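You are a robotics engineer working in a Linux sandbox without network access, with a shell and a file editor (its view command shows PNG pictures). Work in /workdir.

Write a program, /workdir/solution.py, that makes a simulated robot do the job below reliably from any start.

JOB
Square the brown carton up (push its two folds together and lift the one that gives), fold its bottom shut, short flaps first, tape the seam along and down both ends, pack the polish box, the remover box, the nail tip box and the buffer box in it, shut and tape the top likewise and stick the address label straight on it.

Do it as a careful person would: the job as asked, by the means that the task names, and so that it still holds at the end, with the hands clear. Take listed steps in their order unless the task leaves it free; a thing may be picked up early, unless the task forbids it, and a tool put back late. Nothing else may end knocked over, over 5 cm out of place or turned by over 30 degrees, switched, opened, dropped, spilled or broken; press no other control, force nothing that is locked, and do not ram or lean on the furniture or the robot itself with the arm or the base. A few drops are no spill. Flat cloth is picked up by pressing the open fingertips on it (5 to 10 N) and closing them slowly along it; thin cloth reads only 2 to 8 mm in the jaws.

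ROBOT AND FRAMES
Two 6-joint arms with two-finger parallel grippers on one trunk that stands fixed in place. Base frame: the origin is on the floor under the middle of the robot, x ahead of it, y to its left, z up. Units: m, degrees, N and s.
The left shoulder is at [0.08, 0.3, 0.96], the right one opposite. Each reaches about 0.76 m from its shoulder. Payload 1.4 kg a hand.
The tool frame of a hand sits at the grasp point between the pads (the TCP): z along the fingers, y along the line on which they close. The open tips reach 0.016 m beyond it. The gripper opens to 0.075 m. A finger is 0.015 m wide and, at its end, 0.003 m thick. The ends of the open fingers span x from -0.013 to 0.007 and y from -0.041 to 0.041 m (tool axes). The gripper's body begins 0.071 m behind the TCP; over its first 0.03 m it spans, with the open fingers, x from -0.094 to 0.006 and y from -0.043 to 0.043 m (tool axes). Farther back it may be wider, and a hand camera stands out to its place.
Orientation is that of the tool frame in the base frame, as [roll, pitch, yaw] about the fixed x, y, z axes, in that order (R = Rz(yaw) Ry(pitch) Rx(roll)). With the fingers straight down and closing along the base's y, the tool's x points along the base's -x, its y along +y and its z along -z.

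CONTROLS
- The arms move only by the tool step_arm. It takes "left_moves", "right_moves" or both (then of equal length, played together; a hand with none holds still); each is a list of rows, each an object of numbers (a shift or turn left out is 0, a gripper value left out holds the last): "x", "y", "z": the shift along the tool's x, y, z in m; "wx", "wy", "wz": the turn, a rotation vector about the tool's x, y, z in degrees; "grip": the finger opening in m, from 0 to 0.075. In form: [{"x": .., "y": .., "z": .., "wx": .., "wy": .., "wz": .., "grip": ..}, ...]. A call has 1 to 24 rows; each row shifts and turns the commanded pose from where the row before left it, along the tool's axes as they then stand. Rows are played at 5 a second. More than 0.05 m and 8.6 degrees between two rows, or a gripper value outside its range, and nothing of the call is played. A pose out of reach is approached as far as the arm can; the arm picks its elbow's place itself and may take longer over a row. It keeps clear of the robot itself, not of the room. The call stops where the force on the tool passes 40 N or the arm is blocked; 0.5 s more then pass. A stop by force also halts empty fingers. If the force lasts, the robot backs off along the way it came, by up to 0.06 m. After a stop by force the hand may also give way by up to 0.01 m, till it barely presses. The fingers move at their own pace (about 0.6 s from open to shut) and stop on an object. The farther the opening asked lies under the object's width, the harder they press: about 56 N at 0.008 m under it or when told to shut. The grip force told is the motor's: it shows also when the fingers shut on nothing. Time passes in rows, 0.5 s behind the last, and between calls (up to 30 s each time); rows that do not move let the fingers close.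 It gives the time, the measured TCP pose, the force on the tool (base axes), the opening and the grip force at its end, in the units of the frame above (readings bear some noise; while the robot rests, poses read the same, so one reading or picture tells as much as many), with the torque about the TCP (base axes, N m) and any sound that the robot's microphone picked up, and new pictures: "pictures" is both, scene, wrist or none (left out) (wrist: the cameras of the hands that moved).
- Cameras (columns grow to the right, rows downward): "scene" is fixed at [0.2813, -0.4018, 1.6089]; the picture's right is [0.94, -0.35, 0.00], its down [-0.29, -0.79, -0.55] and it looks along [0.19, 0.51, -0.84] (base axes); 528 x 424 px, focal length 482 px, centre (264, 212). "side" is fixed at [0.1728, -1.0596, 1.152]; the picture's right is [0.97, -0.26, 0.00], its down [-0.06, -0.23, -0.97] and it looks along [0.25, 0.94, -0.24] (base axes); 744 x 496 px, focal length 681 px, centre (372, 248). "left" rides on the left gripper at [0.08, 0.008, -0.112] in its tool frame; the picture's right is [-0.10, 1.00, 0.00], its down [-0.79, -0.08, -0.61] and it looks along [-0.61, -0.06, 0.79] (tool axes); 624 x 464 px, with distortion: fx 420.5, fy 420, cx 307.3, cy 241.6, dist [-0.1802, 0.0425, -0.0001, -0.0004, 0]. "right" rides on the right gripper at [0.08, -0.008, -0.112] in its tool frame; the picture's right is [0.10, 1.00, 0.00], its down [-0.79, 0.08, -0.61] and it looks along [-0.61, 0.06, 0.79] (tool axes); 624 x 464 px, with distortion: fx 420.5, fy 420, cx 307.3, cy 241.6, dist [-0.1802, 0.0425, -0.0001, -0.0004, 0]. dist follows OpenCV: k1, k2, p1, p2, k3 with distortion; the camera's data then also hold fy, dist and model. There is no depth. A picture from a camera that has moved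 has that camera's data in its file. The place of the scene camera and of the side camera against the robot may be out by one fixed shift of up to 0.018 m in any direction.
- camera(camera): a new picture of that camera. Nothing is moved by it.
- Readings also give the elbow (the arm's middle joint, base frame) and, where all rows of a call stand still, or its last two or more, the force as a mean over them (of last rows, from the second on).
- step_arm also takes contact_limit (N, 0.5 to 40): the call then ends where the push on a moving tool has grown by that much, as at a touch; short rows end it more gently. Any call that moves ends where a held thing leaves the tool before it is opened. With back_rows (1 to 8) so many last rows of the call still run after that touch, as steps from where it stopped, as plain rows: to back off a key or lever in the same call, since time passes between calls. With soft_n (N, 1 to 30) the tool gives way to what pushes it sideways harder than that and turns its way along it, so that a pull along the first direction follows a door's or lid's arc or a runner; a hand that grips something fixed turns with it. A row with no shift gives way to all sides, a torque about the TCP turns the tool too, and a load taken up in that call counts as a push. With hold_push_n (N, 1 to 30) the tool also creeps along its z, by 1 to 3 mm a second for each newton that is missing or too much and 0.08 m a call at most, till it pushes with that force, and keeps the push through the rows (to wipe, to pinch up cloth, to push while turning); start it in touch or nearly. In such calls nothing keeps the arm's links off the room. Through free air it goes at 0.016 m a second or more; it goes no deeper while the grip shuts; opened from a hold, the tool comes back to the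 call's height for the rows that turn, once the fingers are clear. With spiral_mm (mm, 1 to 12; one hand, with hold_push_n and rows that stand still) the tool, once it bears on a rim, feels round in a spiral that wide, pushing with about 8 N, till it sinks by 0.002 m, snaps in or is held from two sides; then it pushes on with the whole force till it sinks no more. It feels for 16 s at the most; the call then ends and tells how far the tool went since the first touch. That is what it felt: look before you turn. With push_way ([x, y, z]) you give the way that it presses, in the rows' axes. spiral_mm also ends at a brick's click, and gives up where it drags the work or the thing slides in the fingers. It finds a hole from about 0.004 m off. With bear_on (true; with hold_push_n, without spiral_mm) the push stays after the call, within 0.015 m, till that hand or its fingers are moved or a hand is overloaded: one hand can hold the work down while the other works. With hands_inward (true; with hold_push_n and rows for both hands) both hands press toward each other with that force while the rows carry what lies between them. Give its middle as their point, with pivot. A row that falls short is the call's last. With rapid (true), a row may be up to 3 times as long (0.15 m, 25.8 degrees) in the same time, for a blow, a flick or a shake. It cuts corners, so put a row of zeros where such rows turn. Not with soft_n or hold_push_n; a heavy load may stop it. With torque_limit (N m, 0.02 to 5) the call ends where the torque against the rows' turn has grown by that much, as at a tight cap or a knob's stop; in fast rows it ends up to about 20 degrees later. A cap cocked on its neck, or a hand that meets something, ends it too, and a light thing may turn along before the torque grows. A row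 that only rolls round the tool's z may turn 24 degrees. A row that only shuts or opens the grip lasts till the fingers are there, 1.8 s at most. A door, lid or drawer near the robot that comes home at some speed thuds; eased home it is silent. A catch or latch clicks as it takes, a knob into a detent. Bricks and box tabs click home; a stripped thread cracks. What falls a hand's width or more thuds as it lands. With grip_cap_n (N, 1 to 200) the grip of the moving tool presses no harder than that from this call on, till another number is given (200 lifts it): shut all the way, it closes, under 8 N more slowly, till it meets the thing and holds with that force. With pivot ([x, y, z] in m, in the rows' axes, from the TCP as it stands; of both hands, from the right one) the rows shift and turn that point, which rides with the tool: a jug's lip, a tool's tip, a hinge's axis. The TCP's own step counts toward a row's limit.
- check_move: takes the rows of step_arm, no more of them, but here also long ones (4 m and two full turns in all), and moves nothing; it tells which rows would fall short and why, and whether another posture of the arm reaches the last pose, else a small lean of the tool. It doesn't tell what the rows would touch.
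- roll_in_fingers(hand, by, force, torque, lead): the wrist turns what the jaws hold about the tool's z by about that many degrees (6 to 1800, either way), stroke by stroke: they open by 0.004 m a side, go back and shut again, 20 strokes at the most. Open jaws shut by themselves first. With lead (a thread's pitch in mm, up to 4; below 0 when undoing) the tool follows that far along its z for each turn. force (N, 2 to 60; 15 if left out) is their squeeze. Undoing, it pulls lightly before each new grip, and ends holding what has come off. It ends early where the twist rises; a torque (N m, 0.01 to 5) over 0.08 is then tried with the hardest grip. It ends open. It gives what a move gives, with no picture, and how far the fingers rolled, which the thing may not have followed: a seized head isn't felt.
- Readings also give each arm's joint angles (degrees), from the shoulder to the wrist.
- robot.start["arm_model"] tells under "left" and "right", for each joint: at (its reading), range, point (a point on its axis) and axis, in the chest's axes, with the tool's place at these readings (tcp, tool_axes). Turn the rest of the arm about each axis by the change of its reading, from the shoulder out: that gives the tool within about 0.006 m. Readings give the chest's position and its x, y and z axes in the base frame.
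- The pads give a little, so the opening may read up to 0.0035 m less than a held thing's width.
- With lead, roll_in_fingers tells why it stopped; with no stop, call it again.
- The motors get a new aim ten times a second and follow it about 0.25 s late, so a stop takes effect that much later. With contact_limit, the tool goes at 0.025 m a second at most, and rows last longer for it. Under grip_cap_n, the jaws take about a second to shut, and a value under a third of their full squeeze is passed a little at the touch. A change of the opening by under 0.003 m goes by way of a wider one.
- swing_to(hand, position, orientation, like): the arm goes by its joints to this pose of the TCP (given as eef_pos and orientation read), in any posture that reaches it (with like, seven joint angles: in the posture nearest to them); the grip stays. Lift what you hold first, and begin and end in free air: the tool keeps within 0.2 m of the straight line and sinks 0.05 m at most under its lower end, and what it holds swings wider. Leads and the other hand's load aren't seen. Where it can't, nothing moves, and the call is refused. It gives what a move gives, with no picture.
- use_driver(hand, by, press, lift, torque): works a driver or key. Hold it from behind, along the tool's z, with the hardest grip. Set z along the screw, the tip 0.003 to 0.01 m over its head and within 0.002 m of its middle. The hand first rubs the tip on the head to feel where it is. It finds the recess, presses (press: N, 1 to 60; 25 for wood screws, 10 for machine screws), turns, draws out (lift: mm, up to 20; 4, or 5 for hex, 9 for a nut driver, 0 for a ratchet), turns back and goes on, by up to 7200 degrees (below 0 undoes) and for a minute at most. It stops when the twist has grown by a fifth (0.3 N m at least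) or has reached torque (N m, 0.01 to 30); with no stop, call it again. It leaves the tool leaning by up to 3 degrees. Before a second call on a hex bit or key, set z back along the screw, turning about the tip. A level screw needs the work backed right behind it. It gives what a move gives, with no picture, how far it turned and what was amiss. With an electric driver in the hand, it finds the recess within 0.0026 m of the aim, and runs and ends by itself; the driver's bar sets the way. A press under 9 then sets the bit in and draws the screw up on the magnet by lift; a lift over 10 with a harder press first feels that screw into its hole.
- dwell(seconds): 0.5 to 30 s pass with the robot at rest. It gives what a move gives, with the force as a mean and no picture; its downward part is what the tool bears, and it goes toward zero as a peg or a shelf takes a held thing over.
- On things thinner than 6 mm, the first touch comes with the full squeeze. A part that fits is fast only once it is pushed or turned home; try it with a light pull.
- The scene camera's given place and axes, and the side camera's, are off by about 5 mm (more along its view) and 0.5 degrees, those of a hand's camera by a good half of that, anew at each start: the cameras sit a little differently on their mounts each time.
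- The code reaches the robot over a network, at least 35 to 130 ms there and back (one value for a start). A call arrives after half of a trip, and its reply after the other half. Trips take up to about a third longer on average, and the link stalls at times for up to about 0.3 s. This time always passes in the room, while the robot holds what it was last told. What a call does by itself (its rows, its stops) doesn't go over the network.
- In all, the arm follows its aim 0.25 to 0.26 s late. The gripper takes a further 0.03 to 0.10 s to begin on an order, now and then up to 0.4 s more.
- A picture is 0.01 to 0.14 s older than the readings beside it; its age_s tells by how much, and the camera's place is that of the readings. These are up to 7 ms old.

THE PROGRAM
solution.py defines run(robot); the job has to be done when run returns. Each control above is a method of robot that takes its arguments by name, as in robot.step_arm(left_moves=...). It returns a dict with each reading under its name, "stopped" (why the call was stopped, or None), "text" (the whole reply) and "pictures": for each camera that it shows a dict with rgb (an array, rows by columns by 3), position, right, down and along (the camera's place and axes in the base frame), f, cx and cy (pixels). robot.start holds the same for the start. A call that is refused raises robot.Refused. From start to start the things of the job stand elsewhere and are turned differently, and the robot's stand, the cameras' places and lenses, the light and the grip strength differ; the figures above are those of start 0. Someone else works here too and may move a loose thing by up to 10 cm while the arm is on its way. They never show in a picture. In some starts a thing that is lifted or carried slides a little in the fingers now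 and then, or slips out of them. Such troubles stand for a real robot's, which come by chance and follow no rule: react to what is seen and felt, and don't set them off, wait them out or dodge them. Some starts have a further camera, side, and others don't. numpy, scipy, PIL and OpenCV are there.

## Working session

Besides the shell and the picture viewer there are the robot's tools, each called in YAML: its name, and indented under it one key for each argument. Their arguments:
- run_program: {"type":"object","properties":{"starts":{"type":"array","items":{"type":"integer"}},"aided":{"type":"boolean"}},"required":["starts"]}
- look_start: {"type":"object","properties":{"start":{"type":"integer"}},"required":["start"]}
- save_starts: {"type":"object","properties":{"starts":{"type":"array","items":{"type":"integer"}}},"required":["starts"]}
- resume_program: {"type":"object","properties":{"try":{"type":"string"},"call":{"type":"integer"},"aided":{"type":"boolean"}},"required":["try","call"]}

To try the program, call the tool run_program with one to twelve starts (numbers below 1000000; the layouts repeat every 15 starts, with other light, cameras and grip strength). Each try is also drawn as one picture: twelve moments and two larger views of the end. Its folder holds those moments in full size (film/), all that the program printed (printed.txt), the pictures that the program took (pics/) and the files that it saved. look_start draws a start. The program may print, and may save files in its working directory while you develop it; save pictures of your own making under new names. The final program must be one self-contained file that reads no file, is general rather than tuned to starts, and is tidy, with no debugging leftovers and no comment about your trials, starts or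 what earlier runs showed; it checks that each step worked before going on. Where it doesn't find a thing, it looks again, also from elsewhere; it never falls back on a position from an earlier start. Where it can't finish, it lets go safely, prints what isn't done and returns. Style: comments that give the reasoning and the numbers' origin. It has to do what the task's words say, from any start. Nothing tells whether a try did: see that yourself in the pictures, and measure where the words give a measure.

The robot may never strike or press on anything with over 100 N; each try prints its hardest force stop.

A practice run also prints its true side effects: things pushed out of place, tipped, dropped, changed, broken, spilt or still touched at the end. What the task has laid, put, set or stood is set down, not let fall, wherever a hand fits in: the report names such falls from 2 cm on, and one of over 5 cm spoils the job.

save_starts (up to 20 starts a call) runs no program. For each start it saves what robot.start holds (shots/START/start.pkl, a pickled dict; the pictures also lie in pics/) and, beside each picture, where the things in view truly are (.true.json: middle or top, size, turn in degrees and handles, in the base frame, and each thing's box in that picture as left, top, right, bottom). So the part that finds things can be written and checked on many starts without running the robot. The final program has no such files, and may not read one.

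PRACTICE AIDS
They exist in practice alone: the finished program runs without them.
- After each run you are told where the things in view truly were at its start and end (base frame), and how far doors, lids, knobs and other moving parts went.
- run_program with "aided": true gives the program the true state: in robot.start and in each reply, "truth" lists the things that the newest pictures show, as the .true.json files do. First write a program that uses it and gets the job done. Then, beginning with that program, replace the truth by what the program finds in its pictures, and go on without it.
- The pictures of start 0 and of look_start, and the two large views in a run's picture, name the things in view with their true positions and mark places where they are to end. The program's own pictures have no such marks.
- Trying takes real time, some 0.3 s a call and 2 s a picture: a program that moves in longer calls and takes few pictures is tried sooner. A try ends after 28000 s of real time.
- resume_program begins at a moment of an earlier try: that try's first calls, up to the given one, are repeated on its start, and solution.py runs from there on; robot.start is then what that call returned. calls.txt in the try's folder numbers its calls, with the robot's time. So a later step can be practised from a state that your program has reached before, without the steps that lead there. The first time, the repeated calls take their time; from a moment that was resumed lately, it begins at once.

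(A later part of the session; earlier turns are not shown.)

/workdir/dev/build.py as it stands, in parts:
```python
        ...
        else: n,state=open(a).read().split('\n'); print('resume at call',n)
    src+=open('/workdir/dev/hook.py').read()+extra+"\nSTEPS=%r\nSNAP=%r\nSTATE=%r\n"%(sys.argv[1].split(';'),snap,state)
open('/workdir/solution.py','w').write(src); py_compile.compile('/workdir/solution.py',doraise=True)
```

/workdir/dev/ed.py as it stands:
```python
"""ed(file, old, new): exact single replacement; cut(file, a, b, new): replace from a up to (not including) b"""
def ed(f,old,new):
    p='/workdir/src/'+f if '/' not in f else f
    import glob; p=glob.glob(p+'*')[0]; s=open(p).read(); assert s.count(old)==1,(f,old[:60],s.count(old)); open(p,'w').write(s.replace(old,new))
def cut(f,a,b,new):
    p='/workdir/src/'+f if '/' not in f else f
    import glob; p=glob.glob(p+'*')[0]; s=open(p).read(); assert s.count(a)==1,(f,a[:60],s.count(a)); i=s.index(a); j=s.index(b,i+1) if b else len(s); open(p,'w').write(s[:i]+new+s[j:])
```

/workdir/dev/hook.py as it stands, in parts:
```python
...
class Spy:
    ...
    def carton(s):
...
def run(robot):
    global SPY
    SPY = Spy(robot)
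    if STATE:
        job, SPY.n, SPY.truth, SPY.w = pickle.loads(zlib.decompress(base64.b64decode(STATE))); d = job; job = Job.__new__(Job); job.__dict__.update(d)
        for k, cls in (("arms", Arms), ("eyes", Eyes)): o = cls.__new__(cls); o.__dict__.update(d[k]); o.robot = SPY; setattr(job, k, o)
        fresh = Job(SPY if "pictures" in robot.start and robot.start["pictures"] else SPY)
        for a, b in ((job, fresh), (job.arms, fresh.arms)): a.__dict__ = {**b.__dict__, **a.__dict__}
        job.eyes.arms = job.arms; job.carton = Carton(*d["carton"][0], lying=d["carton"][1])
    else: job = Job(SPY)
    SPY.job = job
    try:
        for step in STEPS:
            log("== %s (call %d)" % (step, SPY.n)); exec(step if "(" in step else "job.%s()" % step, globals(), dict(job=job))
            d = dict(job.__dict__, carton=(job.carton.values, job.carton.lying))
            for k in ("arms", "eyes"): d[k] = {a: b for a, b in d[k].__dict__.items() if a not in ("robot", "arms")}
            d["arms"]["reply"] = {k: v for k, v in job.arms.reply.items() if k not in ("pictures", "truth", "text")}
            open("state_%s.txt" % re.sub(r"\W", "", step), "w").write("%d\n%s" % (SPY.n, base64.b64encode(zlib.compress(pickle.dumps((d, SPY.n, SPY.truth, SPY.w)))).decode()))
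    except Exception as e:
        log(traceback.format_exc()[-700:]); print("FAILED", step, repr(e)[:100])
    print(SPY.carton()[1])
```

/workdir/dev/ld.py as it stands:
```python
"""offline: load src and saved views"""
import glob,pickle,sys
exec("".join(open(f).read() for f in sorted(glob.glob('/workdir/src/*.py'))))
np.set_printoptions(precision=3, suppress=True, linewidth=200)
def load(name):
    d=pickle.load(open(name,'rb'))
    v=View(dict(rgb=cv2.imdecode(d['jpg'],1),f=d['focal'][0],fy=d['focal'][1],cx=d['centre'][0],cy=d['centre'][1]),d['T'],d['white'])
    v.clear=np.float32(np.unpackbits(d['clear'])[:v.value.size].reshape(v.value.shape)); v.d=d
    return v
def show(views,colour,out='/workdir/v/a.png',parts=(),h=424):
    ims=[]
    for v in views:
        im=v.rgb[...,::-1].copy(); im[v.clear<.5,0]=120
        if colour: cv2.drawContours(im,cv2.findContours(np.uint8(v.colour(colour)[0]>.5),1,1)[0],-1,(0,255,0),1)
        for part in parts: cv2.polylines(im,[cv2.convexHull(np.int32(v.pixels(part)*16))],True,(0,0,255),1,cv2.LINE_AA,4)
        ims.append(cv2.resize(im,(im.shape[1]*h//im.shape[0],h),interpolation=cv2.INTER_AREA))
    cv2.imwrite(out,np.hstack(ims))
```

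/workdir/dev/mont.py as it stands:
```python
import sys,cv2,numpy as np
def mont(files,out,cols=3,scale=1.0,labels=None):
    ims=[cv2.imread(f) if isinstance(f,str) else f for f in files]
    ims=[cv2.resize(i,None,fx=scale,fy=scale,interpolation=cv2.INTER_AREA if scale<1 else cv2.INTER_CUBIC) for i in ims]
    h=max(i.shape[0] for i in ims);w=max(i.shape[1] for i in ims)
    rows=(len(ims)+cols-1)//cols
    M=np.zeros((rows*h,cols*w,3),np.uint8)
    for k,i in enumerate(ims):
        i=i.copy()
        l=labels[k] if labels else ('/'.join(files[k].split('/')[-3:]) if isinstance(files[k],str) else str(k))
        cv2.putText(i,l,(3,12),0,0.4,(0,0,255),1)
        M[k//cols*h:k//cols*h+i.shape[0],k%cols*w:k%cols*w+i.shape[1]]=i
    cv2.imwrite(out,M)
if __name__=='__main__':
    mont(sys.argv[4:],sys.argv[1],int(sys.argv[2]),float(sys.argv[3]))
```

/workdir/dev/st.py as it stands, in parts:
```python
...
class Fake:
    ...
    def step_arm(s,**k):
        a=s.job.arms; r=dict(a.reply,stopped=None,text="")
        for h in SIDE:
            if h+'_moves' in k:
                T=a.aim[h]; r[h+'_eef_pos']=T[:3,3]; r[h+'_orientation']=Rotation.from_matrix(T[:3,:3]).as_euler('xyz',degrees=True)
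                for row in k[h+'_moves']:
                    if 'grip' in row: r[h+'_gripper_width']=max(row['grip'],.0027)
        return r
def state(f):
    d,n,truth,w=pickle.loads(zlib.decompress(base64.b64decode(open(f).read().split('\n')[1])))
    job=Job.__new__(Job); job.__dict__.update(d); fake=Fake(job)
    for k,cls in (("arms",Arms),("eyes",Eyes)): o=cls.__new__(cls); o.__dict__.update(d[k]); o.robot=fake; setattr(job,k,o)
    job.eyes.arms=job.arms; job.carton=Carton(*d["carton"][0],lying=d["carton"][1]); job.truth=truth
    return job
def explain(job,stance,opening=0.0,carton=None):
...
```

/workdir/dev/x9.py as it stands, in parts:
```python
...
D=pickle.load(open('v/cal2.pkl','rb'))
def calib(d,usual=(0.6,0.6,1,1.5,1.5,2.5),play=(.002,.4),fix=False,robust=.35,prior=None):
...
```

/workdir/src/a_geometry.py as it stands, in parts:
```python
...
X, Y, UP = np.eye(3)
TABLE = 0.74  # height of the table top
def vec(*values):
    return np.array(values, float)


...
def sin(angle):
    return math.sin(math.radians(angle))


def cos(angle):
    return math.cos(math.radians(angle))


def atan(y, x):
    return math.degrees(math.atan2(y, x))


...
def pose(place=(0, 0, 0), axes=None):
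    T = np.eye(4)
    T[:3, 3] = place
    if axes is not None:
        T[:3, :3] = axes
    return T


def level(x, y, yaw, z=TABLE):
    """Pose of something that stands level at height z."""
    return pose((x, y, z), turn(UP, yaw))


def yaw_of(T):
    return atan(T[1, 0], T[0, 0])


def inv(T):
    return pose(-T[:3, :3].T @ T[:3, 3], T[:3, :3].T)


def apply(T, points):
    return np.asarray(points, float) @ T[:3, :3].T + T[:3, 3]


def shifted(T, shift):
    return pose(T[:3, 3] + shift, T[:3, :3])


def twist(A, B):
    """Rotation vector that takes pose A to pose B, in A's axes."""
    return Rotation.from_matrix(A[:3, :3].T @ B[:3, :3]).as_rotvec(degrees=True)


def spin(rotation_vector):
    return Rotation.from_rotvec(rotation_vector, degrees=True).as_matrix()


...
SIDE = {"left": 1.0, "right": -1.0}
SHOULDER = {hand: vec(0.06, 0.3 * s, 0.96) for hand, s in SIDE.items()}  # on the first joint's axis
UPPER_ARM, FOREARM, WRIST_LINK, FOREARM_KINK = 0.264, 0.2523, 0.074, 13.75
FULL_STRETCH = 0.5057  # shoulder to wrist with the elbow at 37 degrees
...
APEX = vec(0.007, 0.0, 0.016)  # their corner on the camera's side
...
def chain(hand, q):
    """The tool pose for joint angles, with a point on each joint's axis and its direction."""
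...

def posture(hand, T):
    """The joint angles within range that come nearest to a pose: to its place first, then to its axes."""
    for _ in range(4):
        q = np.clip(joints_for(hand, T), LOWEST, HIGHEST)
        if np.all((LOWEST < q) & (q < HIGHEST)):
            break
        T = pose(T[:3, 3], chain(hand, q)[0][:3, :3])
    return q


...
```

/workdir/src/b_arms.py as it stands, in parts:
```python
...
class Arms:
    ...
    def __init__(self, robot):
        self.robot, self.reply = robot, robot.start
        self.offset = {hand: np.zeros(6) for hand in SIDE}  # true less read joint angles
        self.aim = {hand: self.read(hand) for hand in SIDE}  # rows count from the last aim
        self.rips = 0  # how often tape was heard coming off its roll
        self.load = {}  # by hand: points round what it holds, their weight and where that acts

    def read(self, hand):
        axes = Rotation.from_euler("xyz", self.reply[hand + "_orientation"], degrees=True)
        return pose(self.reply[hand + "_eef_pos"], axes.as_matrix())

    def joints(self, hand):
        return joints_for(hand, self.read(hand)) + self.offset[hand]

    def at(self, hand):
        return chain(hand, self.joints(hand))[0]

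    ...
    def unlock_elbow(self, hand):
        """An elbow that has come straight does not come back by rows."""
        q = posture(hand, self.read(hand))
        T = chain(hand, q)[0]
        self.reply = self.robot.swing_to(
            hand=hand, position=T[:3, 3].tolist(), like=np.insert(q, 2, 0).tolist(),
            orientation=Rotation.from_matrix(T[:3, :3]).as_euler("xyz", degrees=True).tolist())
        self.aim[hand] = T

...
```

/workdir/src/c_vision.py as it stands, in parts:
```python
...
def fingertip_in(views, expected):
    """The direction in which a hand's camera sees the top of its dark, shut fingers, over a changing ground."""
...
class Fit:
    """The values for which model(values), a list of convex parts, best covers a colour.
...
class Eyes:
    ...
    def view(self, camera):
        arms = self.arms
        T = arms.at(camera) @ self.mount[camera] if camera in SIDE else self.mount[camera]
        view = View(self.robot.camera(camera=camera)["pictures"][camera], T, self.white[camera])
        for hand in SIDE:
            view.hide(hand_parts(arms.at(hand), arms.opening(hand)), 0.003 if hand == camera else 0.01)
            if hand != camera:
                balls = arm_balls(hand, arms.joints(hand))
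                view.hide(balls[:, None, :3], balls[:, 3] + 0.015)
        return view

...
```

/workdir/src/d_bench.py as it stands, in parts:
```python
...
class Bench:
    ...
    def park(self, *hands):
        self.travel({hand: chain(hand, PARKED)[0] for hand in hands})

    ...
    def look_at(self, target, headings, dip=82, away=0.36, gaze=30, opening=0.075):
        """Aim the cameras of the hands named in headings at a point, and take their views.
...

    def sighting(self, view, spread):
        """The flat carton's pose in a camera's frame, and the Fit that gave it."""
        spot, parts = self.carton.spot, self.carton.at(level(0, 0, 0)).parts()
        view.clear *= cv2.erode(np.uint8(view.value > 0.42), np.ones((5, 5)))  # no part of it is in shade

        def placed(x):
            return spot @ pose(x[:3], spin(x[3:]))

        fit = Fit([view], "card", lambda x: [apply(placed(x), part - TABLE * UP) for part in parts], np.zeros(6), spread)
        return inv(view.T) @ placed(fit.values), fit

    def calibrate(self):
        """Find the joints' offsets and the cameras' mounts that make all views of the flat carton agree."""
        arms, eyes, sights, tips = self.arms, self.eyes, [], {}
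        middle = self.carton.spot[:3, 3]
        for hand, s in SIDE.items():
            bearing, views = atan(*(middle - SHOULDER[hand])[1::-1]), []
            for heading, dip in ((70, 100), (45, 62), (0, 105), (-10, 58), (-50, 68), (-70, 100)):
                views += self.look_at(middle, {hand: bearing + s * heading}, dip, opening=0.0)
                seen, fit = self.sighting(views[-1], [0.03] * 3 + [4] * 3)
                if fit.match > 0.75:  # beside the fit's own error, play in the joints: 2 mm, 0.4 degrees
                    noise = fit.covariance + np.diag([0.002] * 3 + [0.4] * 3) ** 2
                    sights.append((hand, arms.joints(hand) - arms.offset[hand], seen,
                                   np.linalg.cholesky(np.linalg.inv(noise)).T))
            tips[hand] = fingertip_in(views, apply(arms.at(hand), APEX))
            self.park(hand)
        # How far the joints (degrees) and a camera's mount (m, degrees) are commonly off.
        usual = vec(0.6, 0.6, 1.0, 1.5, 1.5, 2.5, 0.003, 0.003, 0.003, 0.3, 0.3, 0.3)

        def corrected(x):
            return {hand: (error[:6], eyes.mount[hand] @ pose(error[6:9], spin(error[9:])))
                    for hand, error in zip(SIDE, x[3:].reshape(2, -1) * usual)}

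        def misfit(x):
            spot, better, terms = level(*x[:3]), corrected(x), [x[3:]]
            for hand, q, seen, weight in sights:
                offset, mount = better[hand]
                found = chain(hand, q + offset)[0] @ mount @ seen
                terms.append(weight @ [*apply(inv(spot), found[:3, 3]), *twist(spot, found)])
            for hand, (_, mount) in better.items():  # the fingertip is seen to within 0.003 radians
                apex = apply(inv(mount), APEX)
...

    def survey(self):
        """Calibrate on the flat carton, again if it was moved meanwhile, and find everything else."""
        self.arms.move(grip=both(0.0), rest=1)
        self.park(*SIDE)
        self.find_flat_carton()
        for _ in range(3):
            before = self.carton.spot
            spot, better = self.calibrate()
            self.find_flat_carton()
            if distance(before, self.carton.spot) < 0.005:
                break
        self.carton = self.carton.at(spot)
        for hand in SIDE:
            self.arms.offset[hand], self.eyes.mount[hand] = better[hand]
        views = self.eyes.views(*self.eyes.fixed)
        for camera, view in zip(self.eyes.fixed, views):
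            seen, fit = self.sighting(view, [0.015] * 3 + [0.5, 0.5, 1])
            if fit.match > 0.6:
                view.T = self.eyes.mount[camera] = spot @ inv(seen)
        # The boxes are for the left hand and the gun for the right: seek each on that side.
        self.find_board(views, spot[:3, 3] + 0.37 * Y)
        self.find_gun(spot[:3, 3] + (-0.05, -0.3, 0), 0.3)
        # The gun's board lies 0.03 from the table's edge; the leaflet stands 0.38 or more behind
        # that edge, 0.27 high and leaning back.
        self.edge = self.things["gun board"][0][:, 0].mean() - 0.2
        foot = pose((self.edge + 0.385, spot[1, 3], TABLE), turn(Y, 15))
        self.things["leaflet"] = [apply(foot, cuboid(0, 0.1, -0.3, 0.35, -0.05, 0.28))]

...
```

```bash
cd /workdir; cat > dev/x10.py <<'E'
__name__='x'; exec(open('/workdir/dev/x9.py').read())
def grav(h,q):
    T,p,ax=chain(h,q); ms=[(.6,(p[1]+p[2])/2,2),(.9,p[2],2),(.5,(p[2]+p[3])/2,3),(.4,p[3],3),(.4,p[4],4),(.7,apply(T,(-.035,0,-.11)),6)]
    return np.array([sum(m*ax[i]@np.cross(c-p[i],-9.8*UP) for m,c,k in ms if i<k) for i in range(6)])
def fit(d,h,ext,verbose=False):
    sd=np.concatenate([[1,1,2,3,3,4,.003,.003,.003,.3,.3,.3],[3]*3,[.005]*3,[1]*6,[1]*6,[.3]*2,[.1,.1,.2,1,1,1]])
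    on=np.concatenate([['q' not in ext]*6,[1]*6,['r' in ext]*3,['t' in ext]*3,['s' in ext]*12,['b' in ext]*2,['g' in ext]*6])>0
    S=[(q,seen,np.linalg.cholesky(np.linalg.inv(c+np.diag([.001]*3+[.2]*3)**2)).T,grav(h,q)) for hh,q,seen,c in d['sights'] if hh==h]
    def mis(x,raw=False):
        e=np.zeros(len(sd)); e[on]=x*sd[on]; m=d['mount'][h]@pose(e[6:9],spin(e[9:12])); out=[x]; R=[]
        for q,seen,w,g in S:
            qq=q+e[:6]+e[18:24]*np.sin(np.radians(q))+e[24:30]*np.cos(np.radians(q))+e[32:]*g
            B=pose(SHOULDER[h],spin([*e[30:32],0]))@pose(-SHOULDER[h])
            f=B@chain(h,qq)[0]@pose(e[15:18],spin(e[12:15]))@m@seen; r=vec(*apply(inv(d['true']),f[:3,3]),*twist(d['true'],f)); out.append(w@r); R.append(r*[1e3,1e3,1e3,1,1,1])
        a=apply(inv(m),APEX); out.append((a[:2]/a[2]-d['tips'][h])/.003)
        return (e,np.array(R)) if raw else np.concatenate(out)
    r=least_squares(mis,np.zeros(on.sum())); 
    return 2*r.cost+np.linalg.slogdet(r.jac.T@r.jac)[1],mis(r.x,True)
for ext in ('','r','t','rt','qrt','s','b','g'):
    c=[fit(d,h,ext)[0] for d in D.values() for h in SIDE]; print(ext.ljust(4),int(sum(c)),np.int32(c))
for h in SIDE:
    d=D['067_start7']; e,R=fit(d,h,'')[1]; print(np.column_stack([R,[s[1] for s in d['sights'] if s[0]==h]]))
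E
python3 dev/x10.py | sed -E 's/ +/ /g; s/\b0\././g'
```

```text
 1758 [ 53 58 51 57 52 61 48 60 45 57 49 65 45 51 57 55 52 56 54 58 56 49 52 301 50 53 47 53]
r 1906 [ 60 64 58 61 57 63 55 61 53 64 56 70 52 56 61 55 59 59 61 62 63 55 60 301 58 61 55 57]
t 1763 [ 55 61 54 60 56 61 51 59 48 59 53 65 49 53 55 53 53 58 55 60 54 53 51 260 53 56 48 56]
rt 1925 [ 61 67 60 64 59 66 57 63 56 64 59 72 54 58 61 58 60 62 63 65 62 58 59 267 60 62 55 61]
qrt 9662 [ 182 118 223 194 59 294 101 130 57 225 105 459 112 78 446 147 221 234 664 413 449 133 166 3430 285 155 326 242]
s 1740 [ 58 63 59 62 57 58 56 67 55 61 55 65 52 60 57 63 55 59 61 61 60 61 57 130 57 61 54 62]
b 1755 [ 53 58 51 56 51 60 48 60 45 57 49 64 45 51 57 55 52 56 55 58 57 50 52 298 50 53 48 53]
g 1647 [ 53 58 53 57 52 54 50 61 48 56 49 60 47 52 55 56 50 54 57 55 57 53 53 184 51 54 49 56]
[[ . 1.3 .3 -.3 .3 -.1 60.5 55.6 45.5 62.5 109.9 46.4]
 [ -.5 .4 .4 -.1 .2 .3 63.2 58.5 44.9 60.4 115.3 55.5]
 [ -1.5 -.1 .4 -.3 -.4 .1 45.9 52.5 44.2 66.6 90.6 .6]
 [ .7 -.8 1.4 -.4 -.2 .2 40.3 32.3 94.7 22.3 82. -13.1]
 [ .5 1.5 -.6 -.1 -.4 .1 28.6 56.9 46.4 60.3 65.6 -53.4]
 [ -.4 .6 -.2 -.2 -.4 -. 30.8 55.4 46.1 62.6 69.3 -46.3]]
[[ -4.2 2. -5.2 .8 .1 -1.2 23.7 42.3 59.5 74.4 94.5 70.8]
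 [ -6. 8.1 7.9 1.9 -.3 -.5 40.4 21. 105.2 43.7 116.4 67.8]
 [ -.5 4.6 -8.8 -.9 -3.1 -.7 14.7 36.1 67.4 75.2 90.1 -1.9]
 [ -.1 .2 14.5 -1.4 -1.9 .5 4.8 -4.9 141.7 12.5 79.5 -17.2]
 [ -5.2 -1.3 -2. -1.4 -2.4 -.3 -7.1 25.8 92.8 53.9 69.1 -70.6]
 [ -3.7 -2.2 -2.5 -1.2 -.5 -1. 5.8 41.9 59.8 73.3 85.6 -70.2]]
```

```bash
cd /workdir; cat > dev/x11.py <<'E'
src=open('/workdir/dev/x10.py').read(); exec(src[:src.index('def fit(')])
d=D['067_start7']; h='right'
S=[(q,seen,np.linalg.cholesky(np.linalg.inv(c+np.diag([.001]*3+[.2]*3)**2)).T,grav(h,q)) for hh,q,seen,c in d['sights'] if hh==h]
def fit(j,tip=.003):
    sd=np.concatenate([[1,1,2,3,3,4,.003,.003,.003,.3,.3,.3],[3]*6])
    def mis(x,raw=False):
        e=x*sd; m=d['mount'][h]@pose(e[6:9],spin(e[9:12])); out=[x]; R=[]
        for k,(q,seen,w,g) in enumerate(S):
            f=chain(h,q+e[:6]+e[12+k]*(np.arange(6)==j))[0]@m@seen; r=vec(*apply(inv(d['true']),f[:3,3]),*twist(d['true'],f)); out.append(w@r)
        a=apply(inv(m),APEX); out.append((a[:2]/a[2]-d['tips'][h])/tip)
        return np.concatenate(out)
    r=least_squares(mis,np.zeros(18)); e=r.x*sd; e[6:9]*=1e3; print(j,int(2*r.cost),e)
for j in range(7): fit(j)
fit(9,1)
for n,dd in D.items(): print(n,[np.int32(1e3*(dd['tips'][h]-(lambda a:a[:2]/a[2])(apply(inv(dd['mount'][h]),APEX)))) for h in SIDE])
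E
python3 dev/x11.py | sed -E 's/ +/ /g; s/\b0\././g; s/array|, dtype=int32//g'
```

```text
0 227 [-.3 2.4 -1.4 6. -1.5 -1.7 .7 -.8 9.9 -.1 -.2 -.1 -1.1 -2. -.9 -.5 .8 1.2]
1 97 [-1.1 1.4 -4.1 8.6 -1.1 -2. .2 -2.3 12.9 -.6 -. .1 1.5 3.2 1.3 4. 1.7 1.2]
2 97 [-1. 3.3 -3.2 9.4 -1.1 -2. .2 -2. 13.7 -.4 -. .1 -1.9 -. -2. .5 -1.7 -2.2]
3 118 [-1.4 2.9 -4.2 8.3 -1.5 -2.4 .7 -1.8 13.7 -.3 -.2 -. .1 2.7 .3 3.9 1. .2]
4 199 [-.9 1.8 .3 4.5 -1.3 -1.9 .3 .6 8. .4 -. .1 1.5 1.3 .5 . -2.3 -2.3]
5 205 [-1.4 .5 -.1 6.1 -1.8 -1.5 .7 -1.9 17. -.2 -.3 -. -1.8 -3.7 -.9 5.1 1.4 -.9]
6 261 [-1.2 1.2 -.5 6.2 -1.7 -2. .8 -1.9 15.3 -.3 -.3 -.1 . . . . . . ]
9 234 [-.9 1.5 .4 5.3 -1.5 -1.9 -3.5 6. 11.7 -. -. .1 . . . . . . ]
065_start2 [([14, 12]), ([-1, 31])]
065_start4 [([-9, 19]), ([-3, 6])]
065_start6 [([-3, 22]), ([ -2, -19])]
067_start1 [([-8, 30]), ([0, 8])]
067_start10 [([-10, 13]), ([ 8, -1])]
067_start11 [([-6, 16]), ([-6, 23])]
067_start12 [([-9, 13]), ([ 4, -4])]
067_start13 [([ 9, -22]), ([ -5, -11])]
067_start14 [([ 10, -14]), ([10, 8])]
067_start3 [([12, 15]), ([-14, 19])]
067_start5 [([7, 3]), ([ 5, 31])]
067_start7 [([-20, -16]), ([-2, -4])]
067_start8 [([12, -6]), ([-10, 10])]
067_start9 [([10, 6]), ([-8, 6])]
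```

```bash
cd /workdir; python3 dev/mont.py v/a.png 3 0.8 runs/067_start7/fit00[89].jpg runs/067_start7/fit01[0-3].jpg
```

```text
(no output)
```

View /workdir/v/a.png

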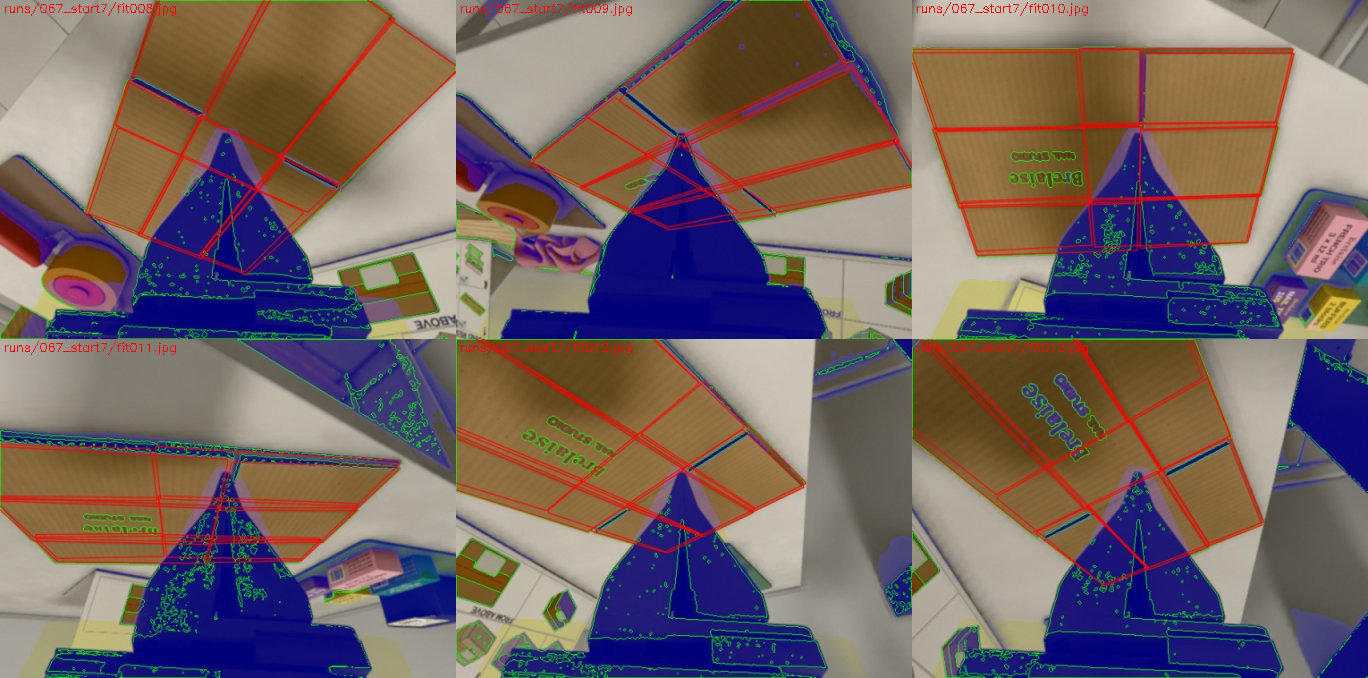

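```bash
cd /workdir; cat > dev/x11.py <<'E'
__name__='x'; exec(open('/workdir/dev/x9.py').read())
d=D['067_start7']
for drop in ((),(7,),(9,),(7,9),(8,),(6,),(10,),(11,)):
    dd=dict(d,sights=[s for i,s in enumerate(d['sights']) if i not in drop]); e,o,R,c,sd=calib(dd); print(drop,e,o[1,:6],int(c))
for s in d['sights'][6:]: print(np.sqrt(np.diag(s[3]))*[1e3,1e3,1e3,1,1,1])
run='runs/067_start7/'; v=load(run+pickle.load(open(run+'fit011.pkl','rb'))['views'][0])
np.set_printoptions(precision=2)
print(np.int32(v.hue[126:156:2,150])); print(v.saturation[126:156:2,150]); print(v.value[126:156:2,150]); print(v.focal,v.centre)
cv2.imwrite('v/a.png',cv2.resize(v.rgb[100:330,:,::-1],None,fx=1.6,fy=1.6))
E
python3 dev/x11.py | sed -E 's/ +/ /g; s/\b0\././g; s/array|, dtype=int32//g'; python3 -c "
import json,glob
for n in (7,11,3):
    for f in glob.glob('/workdir/shots/%d/pics/*right.json'%n)+glob.glob('/workdir/shots/%d/pics/*left.json'%n): d=json.load(open(f)); print(n,{k:d[k] for k in d if k in ('f','fy','dist','model','cx','cy')})"
```

```text
() [-23. -4.6 -1.8] [-1. .3 1.8 6.7 -1.5 -.5] 68
(7,) [-20.7 -4.6 -1.7] [-.6 .3 1.6 6.5 -1.2 .1] 59
(9,) [-19.5 -2.2 -1.4] [-.9 .4 1.5 6.4 -1.6 -.8] 61
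(7, 9) [-16.5 -1.9 -1.3] [-.5 .5 1.3 6.1 -1.3 -.2] 51
(8,) [-21.3 -3.9 -1.6] [-.9 .3 1.9 6.3 -1.5 -.6] 64
(6,) [-21.8 -4.9 -1.7] [-.7 .3 1.8 6.5 -1.5 -.1] 64
(10,) [-20.9 -4.3 -1.5] [-.8 .3 2.2 6. -1.1 -.5] 61
(11,) [-22.2 -4.4 -1.7] [-.9 .3 1.9 6.3 -1.3 -.5] 65
[1.3 1.4 2.6 1.3 2.2 .7]
[5.2 2.6 3.5 1.2 1.8 1.6]
[1.1 2.6 1.6 1.4 .9 .6]
[7.3 4.3 1.8 1.3 1.2 1.6]
[ 4.2 10.4 5.6 1.6 1.6 1.3]
[ 1.4 12.2 5.8 1.8 2.4 .9]
[36 34 40 40 38 35 35 36 33 30 35 30 38 38 37]
[.1 .11 .14 .17 .21 .28 .33 .46 .82 .93 .87 .92 .68 .62 .63]
[.5 .46 .41 .37 .34 .29 .26 .21 .11 .09 .12 .12 .34 .49 .52]
[420.5 420. ] [307.3 241.6]
7 {'f': 420.5, 'cx': 307.3, 'cy': 241.6, 'fy': 420.0, 'dist': [-0.1802, 0.0425, -0.0001, -0.0004, 0], 'model': 'radial'}
7 {'f': 420.5, 'cx': 307.3, 'cy': 241.6, 'fy': 420.0, 'dist': [-0.1802, 0.0425, -0.0001, -0.0004, 0], 'model': 'radial'}
11 {'f': 420.5, 'cx': 307.3, 'cy': 241.6, 'fy': 420.0, 'dist': [-0.1802, 0.0425, -0.0001, -0.0004, 0], 'model': 'radial'}
11 {'f': 420.5, 'cx': 307.3, 'cy': 241.6, 'fy': 420.0, 'dist': [-0.1802, 0.0425, -0.0001, -0.0004, 0], 'model': 'radial'}
3 {'f': 420.5, 'cx': 307.3, 'cy': 241.6, 'fy': 420.0, 'dist': [-0.1802, 0.0425, -0.0001, -0.0004, 0], 'model': 'radial'}
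3 {'f': 420.5, 'cx': 307.3, 'cy': 241.6, 'fy': 420.0, 'dist': [-0.1802, 0.0425, -0.0001, -0.0004, 0], 'model': 'radial'}
```

View /workdir/v/a.png

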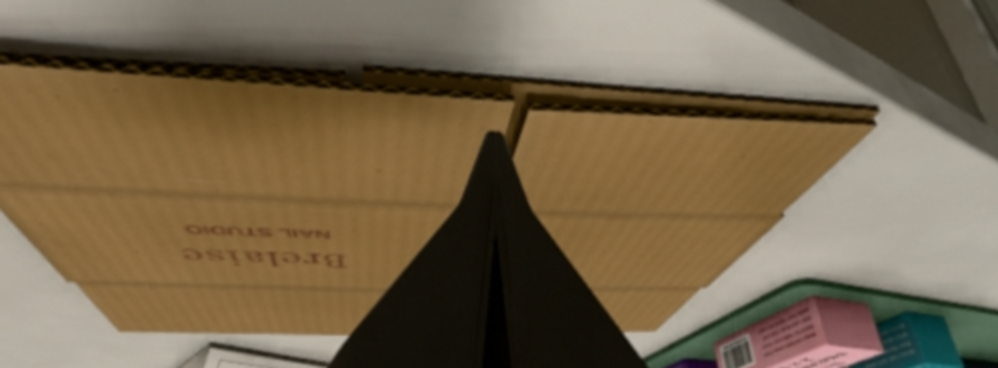

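```bash
cd /workdir; python3 - <<'E'
exec(open('/workdir/dev/ed.py').read())
cut('d_','    def sighting(','    def survey(','''    def sighting(self, view, spread):
        """The flat carton's pose in a camera's frame, and the Fit that gave it."""
        spot, parts = self.carton.spot, self.carton.at(level(0, 0, 0)).parts()
        view.clear *= cv2.erode(np.uint8(view.value > 0.42), np.ones((5, 5)))  # its dark cut edges can't be told from shade

        def placed(x):
            return spot @ pose(x[:3], spin(x[3:]))

        fit = Fit([view], "card", lambda x: [apply(placed(x), part - TABLE * UP) for part in parts], np.zeros(6), spread)
        return inv(view.T) @ placed(fit.values), fit

    def calibrate(self):
        """Find the joints' offsets and the cameras' mounts that make all views of the flat carton agree."""
        arms, eyes, shots, tips = self.arms, self.eyes, [], {}
        middle = self.carton.spot[:3, 3]
        for hand, s in SIDE.items():
            bearing, views = atan(*(middle - SHOULDER[hand])[1::-1]), []
            for heading, dip in ((70, 100), (45, 62), (0, 105), (-10, 58), (-50, 68), (-70, 100)):
                views += self.look_at(middle, {hand: bearing + s * heading}, dip, opening=0.0)
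                shots.append((hand, arms.joints(hand), views[-1]))
            tips[hand] = fingertip_in(views, apply(arms.at(hand), APEX))
            self.park(hand)
        # How far the joints (degrees) and a camera's mount (m, degrees) are commonly off.
        usual = vec(0.6, 0.5, 0.6, 2.0, 1.5, 2.5, 0.003, 0.003, 0.003, 0.3, 0.3, 0.3)

        def corrected(x):
            return {hand: (error[:6], eyes.mount[hand] @ pose(error[6:9], spin(error[9:])))
                    for hand, error in zip(SIDE, x[3:].reshape(2, -1) * usual)}

        def camera(hand, q, better):
            offset, mount = better[hand]
            return chain(hand, q + offset)[0] @ mount

        def misfit(x, sights):
            spot, better, terms = level(*x[:3]), corrected(x), []
            for hand, q, seen, weight in sights:
                found = camera(hand, q, better) @ seen
                terms.append(weight @ [*apply(inv(spot), found[:3, 3]), *twist(spot, found)])
            for hand, (_, mount) in better.items():  # the fingertip is seen to within 0.003 radians
                apex = apply(inv(mount), APEX)
                terms.append((apex[:2] / apex[2] - tips[hand]) / 0.003)
            return np.concatenate([x[3:]] + [term / (1 + term @ term / 12) ** 0.35 for term in terms])  # strays count less

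        x = vec(*self.carton.values[:3], *np.zeros(2 * len(usual)))
        for _ in range(2):  # a sighting leans toward its guess, so they are all made again from better ones
            sights = []
            for hand, q, view in shots:
                view.T = camera(hand, q, corrected(x))
                seen, fit = self.sighting(view, [0.04] * 3 + [6] * 3)
                if fit.match > 0.75:  # beside the fit's own error, play in the joints: 1 mm, 0.2 degrees
                    noise = 0.3 * fit.covariance + np.diag([0.001] * 3 + [0.2] * 3) ** 2
                    sights.append((hand, q, seen, np.linalg.cholesky(np.linalg.inv(noise)).T))
            x = least_squares(misfit, x, x_scale="jac", args=(sights,)).x
            self.carton = self.carton.at(level(*x[:3]))
        return self.carton.spot, corrected(x)

''')
E
cat > dev/x11.py <<'E'
exec(open('/workdir/dev/st.py').read())
np.set_printoptions(precision=1,suppress=True,linewidth=200)
D=pickle.load(open('v/cal2.pkl','rb')); E=[]
for n in sorted(D)[int(sys.argv[1])::2]:
    run='runs/'+n; d=D[n]; j=state(run+'/state_survey.txt'); j.carton=j.carton.at(d['spot']); j.eyes.mount.update(d['mount'])
    names=[pickle.load(open(run+'/fit%03d.pkl'%i,'rb'))['views'][0] for i in range(2,14)]
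    def look(*a,**k):
        v=load(run+'/'+names.pop(0)); j.arms.read=lambda h:v.d['at'][h]; return [v]
    for h in SIDE: j.arms.offset[h]=np.zeros(6)
    j.look_at=look; j.park=lambda h:0; t=time.time()
    spot,b=j.calibrate(); print(n,1e3*(spot-d['true'])[:2,3],'%.1f'%(yaw_of(spot)-yaw_of(d['true'])),b['left'][0],b['right'][0],'%.0fs'%(time.time()-t))
E
(python3 dev/x11.py 0 & python3 dev/x11.py 1; wait) | sort | sed -E 's/ +/ /g; s/\b0\././g'
```

```text
065_start2 [-2.9 -9.6] -1.6 [ .3 .1 . -1.5 -1.5 3.6] [-1.1 -.1 .2 1.1 .1 -.6] 6s
065_start4 [ 2.3 -1.3] .0 [-1. . .3 1. -.1 5. ] [-. -.2 -.1 -1.1 1.2 2.5] 6s
065_start6 [-4.7 -7.9] -1.5 [ .6 .2 .3 -1. -.7 .4] [-.6 -.1 .2 1.4 1.5 -.4] 7s
067_start1 [-4.1 -2.6] -1.1 [-.6 .2 .4 .4 -1.3 -.1] [-1.1 -.1 -. 1.4 -.5 5.2] 6s
067_start10 [5.5 5.5] 1.3 [-.5 -.1 -.1 .4 .7 . ] [ .7 -.3 .1 -1.9 .6 .2] 7s
067_start11 [-4. -8.5] -1.4 [ .6 .2 .1 -1.3 -1. -1.4] [-.1 -.1 .1 .9 2.7 -.1] 7s
067_start12 [ 1.8 -2.5] -.4 [ .5 -.1 -.1 -1.1 .8 1.8] [ .2 -.5 .1 -.4 .9 -2.7] 5s
067_start13 [3.8 2. ] -.9 [ 1.2 -. -.3 -2.3 2.6 . ] [-.9 -.1 -. -.5 -1.9 3.2] 6s
067_start14 [8.5 2. ] .0 [ .3 .1 -.3 -1.6 1. .5] [-. -.2 .2 -2.1 -.1 -1.3] 6s
067_start3 [-7.5 -1.6] .1 [-.8 .2 .5 2.5 -.7 . ] [ .4 -.2 .2 1.4 1.8 1.2] 7s
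067_start5 [-1.9 4.4] .9 [-1.3 .1 .3 2.3 -.2 1. ] [ .3 -.3 . -.2 -1.3 -2.9] 7s
067_start7 [-29.6 -12.5] -2.6 [ 2.1 -.1 .7 1.8 .4 -3.3] [-2.3 .7 .8 8.4 -1.9 -1.2] 7s
067_start8 [1.6 6.9] 1.0 [-.4 -. .4 1.2 1.9 -3.1] [ .5 -.2 -.1 -.9 -.8 -.3] 6s
067_start9 [-3.4 6.5] .6 [-1.6 .2 .2 2.3 -1.9 -2.5] [-.8 -.2 .1 .2 -2.8 2.7] 6s
```

```bash
cd /workdir; cat > dev/x12.py <<'E'
exec(open('/workdir/dev/st.py').read())
D=pickle.load(open('v/cal2.pkl','rb')); out={}
_ls=least_squares
def least_squares(f,x,**k): out[n]=k['args'][0]; return _ls(f,x,**k)
for n in sorted(D)[int(sys.argv[1])::2]:
    run='runs/'+n; d=D[n]; j=state(run+'/state_survey.txt'); j.carton=j.carton.at(d['spot']); j.eyes.mount.update(d['mount'])
    names=[pickle.load(open(run+'/fit%03d.pkl'%i,'rb'))['views'][0] for i in range(2,14)]
    def look(*a,**k):
        v=load(run+'/'+names.pop(0)); j.arms.read=lambda h:v.d['at'][h]; return [v]
    for h in SIDE: j.arms.offset[h]=np.zeros(6)
    j.look_at=look; j.park=lambda h:0; j.calibrate()
pickle.dump(out,open('v/sights%s.pkl'%sys.argv[1],'wb'))
E
(python3 dev/x12.py 0 & python3 dev/x12.py 1; wait)
cat > dev/x13.py <<'E'
src=open('/workdir/dev/x10.py').read(); exec(src[:src.index('def fit(')])
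SS={**pickle.load(open('v/sights0.pkl','rb')),**pickle.load(open('v/sights1.pkl','rb'))}
def fit(n,h,tr=.03):
    d=D[n]; S=[s for s in SS[n] if s[0]==h]; sd=vec(1,1,1,4,3,4,.003,.003,.003,.3,.3,.3,tr,tr,tr)
    def mis(x):
        e=x*sd; m=d['mount'][h]@pose(e[6:9],spin(e[9:12])); out=[x]
        for _,q,seen,w in S:
            f=pose(e[12:])@chain(h,q+e[:6])[0]@m@seen; out.append(w@vec(*apply(inv(d['true']),f[:3,3]),*twist(d['true'],f)))
        a=apply(inv(m),APEX); out.append((a[:2]/a[2]-d['tips'][h])/.003)
        return np.concatenate(out)
    r=least_squares(mis,np.zeros(15)); return 2*r.cost,r.x*sd,np.sqrt(np.diag(np.linalg.inv(r.jac.T@r.jac)))*sd
for n in sorted(D):
    t=''
    for h in SIDE:
        c,e,s=fit(n,h); t+=' | %d>%d %s %s'%(fit(n,h,1e-6)[0],c,e[:6],np.int32(e[12:]*1e3))
    print(n[9:],t)
print(s[12:]*1e3)
E
python3 dev/x13.py | sed -E 's/ +/ /g; s/\b0\././g'
```

```text
2 | 21>9 [-.6 .6 .2 -2.4 -1.5 4.3] [-8 4 5] | 29>11 [ .2 .2 .8 .4 -. -.9] [ 7 -1 5]
4 | 13>11 [-.6 .3 .7 .5 -.1 5.4] [0 3 3] | 32>14 [ . .5 1.3 -3.1 1.3 2.6] [-4 1 12]
6 | 22>13 [-.6 .6 .8 -1.9 -.6 .7] [-6 1 6] | 41>18 [ . -. 1.1 .6 1.5 -1.3] [8 5 4]
1 | 297>210 [-4. -1.3 -.2 .3 -1.3 -2.8] [-28 -6 -18] | 30>12 [ .1 .3 .5 .6 -.6 5.3] [ 6 -6 5]
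10 | 9>8 [ .2 .2 .3 -.1 .6 -.5] [1 0 4] | 27>7 [-.3 -.3 .4 -2.4 .7 .4] [-11 2 2]
11 | 13>7 [-.6 .5 .3 -1.6 -.9 -1.3] [-6 0 3] | 38>19 [ .8 .2 .8 .2 2.7 -.6] [6 3 4]
12 | 10>7 [ .2 .3 .3 -1.9 .9 1.9] [-5 0 6] | 17>15 [ .4 -.5 1. -1.4 .9 -2.9] [0 0 4]
13 | 24>10 [ .3 .6 -.3 -3.3 2.7 -. ] [-16 -3 4] | 21>18 [-.5 -. .9 -1.2 -2. 2.8] [ 0 -4 4]
14 | 22>12 [ . .5 -.2 -2. 1. .3] [-10 -3 4] | 30>10 [-.3 . .8 -2.9 -.1 -1.5] [-8 0 4]
3 | 25>13 [-.6 .2 .9 2.2 -.8 .1] [11 2 2] | 34>24 [ .5 -. .6 .7 1.9 1.5] [5 1 2]
5 | 22>8 [-.3 .7 .8 1.6 -.2 1.2] [11 2 7] | 15>14 [-.3 -.2 .5 -.9 -1.2 -2.6] [-1 0 3]
7 | 16>9 [-.1 -.2 .4 1.6 .6 -3. ] [ 5 -2 0] | 514>15 [ . .4 .5 9.5 -2.3 -1.6] [40 -7 -5]
8 | 16>7 [ .2 -. .9 .8 1.9 -3.6] [ 4 -3 2] | 23>10 [-.2 .1 .6 -2. -.6 . ] [-5 -1 6]
9 | 15>5 [-.7 .7 .4 1.6 -2.1 -2.3] [10 1 5] | 17>12 [-.8 -. .6 -.7 -2.9 3.4] [ 1 -7 4]
[2. 3.5 3.6]
```

```bash
cd /workdir; cat > dev/x14.py <<'E'
src=open('/workdir/dev/x13.py').read(); exec(src[:src.index('def fit(n')])
def fit(n,h,kind,ref=vec(0,8.8,87.6,83.6,90,0),tr=.003,g=0,dz=0):
    d=D[n]; S=[(*s,grav(h,s[1])) for s in SS[n] if s[0]==h]; sd=vec(.5,.5,.6,2.5,2,3,.003,.003,.003,.3,.3,.3,tr,tr,tr)
    def mis(x):
        e=x*sd; m=d['mount'][h]@pose(e[6:9],spin(e[9:12])); out=[]
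        for _,q,seen,w,G in S:
            r=q if kind=='each' else ref; o=e[:6]*([0,0,0,1,1,1] if kind=='wrist' else 1)
            sh=(chain(h,r)[0]-chain(h,r+o)[0])[:3,3]*(kind!='free')
            f=pose(e[12:]+sh+dz*UP)@chain(h,q+e[:6]+g*G)[0]@m@seen; out.append(w@vec(*apply(inv(d['true']),f[:3,3]),*twist(d['true'],f)))
        a=apply(inv(m),APEX); out.append((a[:2]/a[2]-d['tips'][h])/.003)
        return np.concatenate([x]+[t/(1+t@t/12)**.35 for t in out])
    r=least_squares(mis,np.zeros(15)); return 2*r.cost+np.linalg.slogdet(r.jac.T@r.jac)[1],r.x*sd
def tot(*a,**k):
    R=[fit(n,h,*a,**k) for n in sorted(D) for h in SIDE]; E=np.array([r[1] for r in R]); E[:,6:9]*=1e3; E[:,12:]*=1e3
    print(a,k,int(sum(r[0] for r in R)),'\n  mean',E.mean(0),'\n  sd  ',E.std(0))
if sys.argv[1]=='0': tot('free',tr=.01); tot('each'); tot('ref'); tot('wrist')
else: tot('ref',ref=vec(0,35,75,70,90,0)); tot('ref',tr=.0015,dz=.003); tot('ref',g=vec(0,.05,.1,0,0,0)); tot('ref',g=vec(0,.05,.1,.5,.5,.5))
E
(python3 dev/x14.py 0 >v/0.txt & python3 dev/x14.py 1 >v/1.txt; wait); cat v/0.txt v/1.txt | sed -E 's/ +/ /g; s/\b0\././g'
```

```text
('free',) {'tr': .01} 1729 
 mean [-.1 .1 .3 .1 -. .3 .1 -1.6 .2 -.2 . . 1.6 -. 2.2] 
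 sd [.2 .1 .2 2.3 1.4 2.4 1.4 1.8 2.4 .2 .2 .1 9.8 3.8 2.1]
('each',) {} 1834 
 mean [-. . . .4 .1 .4 . -1.6 .5 -.2 . . .1 .4 .4] 
 sd [.3 .1 .1 2.6 1.5 2.4 1.3 1.8 2.7 .2 .2 .1 2. 4.8 1.6]
('ref',) {} 1536 
 mean [-.1 .1 .3 .1 -. .3 .1 -1.6 -. -.2 . . .4 .2 .7] 
 sd [.2 .2 .2 2.4 1.4 2.4 1.4 1.8 2.4 .2 .2 .1 1.2 1.2 1.1]
('wrist',) {} 1568 
 mean [-.1 . .2 .3 -. .3 .1 -1.6 . -.3 . . .4 . 1.2] 
 sd [.2 .1 .2 2.4 1.4 2.4 1.4 1.8 2.4 .2 .2 .1 1.1 1. .8]
('ref',) {'ref': array([ ., 35., 75., 70., 90., .])} 1532 
 mean [-.1 .1 .3 .1 . .4 . -1.6 -. -.2 . . .2 .2 .5] 
 sd [.2 .1 .2 2.4 1.4 2.4 1.4 1.8 2.5 .2 .2 .1 1.1 1.3 1.2]
('ref',) {'tr': .0015, 'dz': .003} 1512 
 mean [-.2 .2 .3 .1 . .3 .1 -1.6 .7 -.2 . . .3 .1 -.9] 
 sd [.3 .3 .2 2.4 1.4 2.4 1.4 1.8 2.5 .2 .2 .1 .5 .8 .6]
('ref',) {'g': array([. , .1, .1, . , . , . ])} 1607 
 mean [-.2 -.4 .2 -. . .3 .1 -1.5 -1.3 -.3 . . 1.7 -. 2.9] 
 sd [.2 .1 .2 2.4 1.4 2.4 1.4 1.8 2.4 .2 .2 .1 1.5 .9 .9]
('ref',) {'g': array([. , .1, .1, .5, .5, .5])} 1574 
 mean [-.2 -.4 .1 -.1 -. .3 .1 -1.6 -.8 -.3 . . 1.6 .1 3.5] 
 sd [.2 .1 .2 2.4 1.4 2.4 1.4 1.8 2.4 .2 .2 .1 1.3 .9 .9]
```

```bash
cd /workdir; python3 - <<'E'
exec(open('/workdir/dev/ed.py').read())
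ed('a_','''SHOULDER = {hand: vec(0.06, 0.3 * s, 0.96) for hand, s in SIDE.items()}  # on the first joint's axis
''','''NOMINAL_SHOULDER = {hand: vec(0.06, 0.3 * s, 0.96) for hand, s in SIDE.items()}  # on the first joint's axis
SHOULDER = dict(NOMINAL_SHOULDER)  # as calibrated
''')
ed('a_','''def posture(hand, T):''','''def misplacement(hand, offset):
    """Readings with these joint offsets are still right about the tool's place in the usual posture.

    So the whole arm stands this far from where they have it.
    """
    usual = vec(0, 25, 80, 75, 90, 0)
    return (chain(hand, usual)[0] - chain(hand, usual + offset)[0])[:3, 3]


def posture(hand, T):''')
ed('b_','''    def read(self, hand):
        axes = Rotation.from_euler("xyz", self.reply[hand + "_orientation"], degrees=True)
        return pose(self.reply[hand + "_eef_pos"], axes.as_matrix())
''','''    def correct(self, hand, offset):
        shift = misplacement(hand, offset)
        self.offset[hand], self.aim[hand] = offset, shifted(self.aim[hand], shift)
        SHOULDER[hand] = NOMINAL_SHOULDER[hand] + shift

    def read(self, hand):
        axes = Rotation.from_euler("xyz", self.reply[hand + "_orientation"], degrees=True)
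        return pose(self.reply[hand + "_eef_pos"] + SHOULDER[hand] - NOMINAL_SHOULDER[hand], axes.as_matrix())
''')
ed('b_','''        self.robot, self.reply = robot, robot.start
''','''        SHOULDER.update(NOMINAL_SHOULDER)
        self.robot, self.reply = robot, robot.start
''')
ed('b_','''position=T[:3, 3].tolist(), like=np.insert(q, 2, 0).tolist(),''','''like=np.insert(q, 2, 0).tolist(),
            position=(T[:3, 3] - SHOULDER[hand] + NOMINAL_SHOULDER[hand]).tolist(),''')
ed('d_','''            return chain(hand, q + offset)[0] @ mount''','''            return shifted(chain(hand, q + offset)[0] @ mount, misplacement(hand, offset))''')
ed('d_','vec(0.6, 0.5, 0.6, 2.0, 1.5, 2.5, 0.003, 0.003, 0.003, 0.3, 0.3, 0.3)','vec(0.4, 0.4, 0.5, 2.5, 1.6, 2.6, 0.003, 0.003, 0.003, 0.3, 0.3, 0.3)')
ed('d_','''        for hand in SIDE:
            self.arms.offset[hand], self.eyes.mount[hand] = better[hand]
''','''        for hand, (offset, mount) in better.items():
            self.arms.correct(hand, offset)
            self.eyes.mount[hand] = mount
''')
s=open('/workdir/dev/hook.py').read()
s=s.replace("        job.eyes.arms = job.arms; job.carton","        SHOULDER.update(d.get('shoulder', {}))\n        job.eyes.arms = job.arms; job.carton").replace("d = dict(job.__dict__, carton=","d = dict(job.__dict__, shoulder=dict(SHOULDER), carton=")
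open('/workdir/dev/hook.py','w').write(s)
s=open('/workdir/dev/st.py').read()
s=s.replace("job.truth=truth\n","job.truth=truth; SHOULDER.update(d.get('shoulder',NOMINAL_SHOULDER))\n").replace("r[h+'_eef_pos']=T[:3,3];","r[h+'_eef_pos']=T[:3,3]-SHOULDER[h]+NOMINAL_SHOULDER[h];")
open('/workdir/dev/st.py','w').write(s)
E
(python3 dev/x11.py 0 & python3 dev/x11.py 1; wait) | sort | sed -E 's/ +/ /g; s/\b0\././g'
```

```text
065_start2 [-1.9 .3] -.2 [-.3 .2 .1 -1.9 -1.4 4.3] [-. .2 .4 .9 . -.7] 6s
065_start4 [-1.3 -1.6] -.7 [ .1 .2 .3 1.1 -.1 5.3] [-.3 .3 .5 -2.1 1.4 3. ] 7s
065_start6 [-.7 -.6] -.4 [-.1 .4 .4 -1.1 -.6 .8] [-. . .4 1.3 1.6 -.9] 7s
067_start1 [-1.8 -.2] -.4 [-.3 .3 .3 .6 -1.3 1. ] [-.1 .1 .3 .9 -.6 5.4] 7s
067_start10 [1.7 .6] .4 [-. -.1 .2 .3 .7 -.3] [-. -.1 .2 -2.1 .8 .3] 8s
067_start11 [-1.4 -.5] -.7 [-.2 .3 .2 -1.2 -.9 -1.5] [ .2 .2 .4 .7 2.8 -.5] 8s
067_start12 [-.6 .6] -.3 [ .1 .1 .1 -1.3 .9 1.6] [ .1 -. .4 -1. .9 -3. ] 8s
067_start13 [-1. -1.] -.1 [ .5 .3 -.1 -3. 2.7 .2] [-.3 -. .3 -.7 -1.9 3.1] 8s
067_start14 [.1 1.7] -.1 [ .2 .2 -.1 -1.7 1. .3] [-.2 -. .4 -2.4 -.1 -1.3] 8s
067_start3 [-.6 -.4] -.3 [-.1 . .5 2.9 -.7 .4] [.2 .1 .3 1.1 1.9 1.5] 8s
067_start5 [-1.5 -.6] .1 [-.2 .1 .3 2.7 -.3 1.3] [-.1 -. .2 -.7 -1.1 -2.5] 8s
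067_start7 [1.9 .8] .0 [ . -. .1 2. .6 -2.9] [-.1 .1 .5 9.7 -2.1 -1.7] 8s
067_start8 [ .2 -.2] .1 [ .4 .1 .5 1.4 1.9 -3.2] [-.2 -. .3 -1.5 -.5 . ] 6s
067_start9 [-3.6 1.3] .5 [-.2 .2 .2 2.2 -2. -1.2] [-.3 .1 .3 -.5 -2.9 3.3] 8s
```

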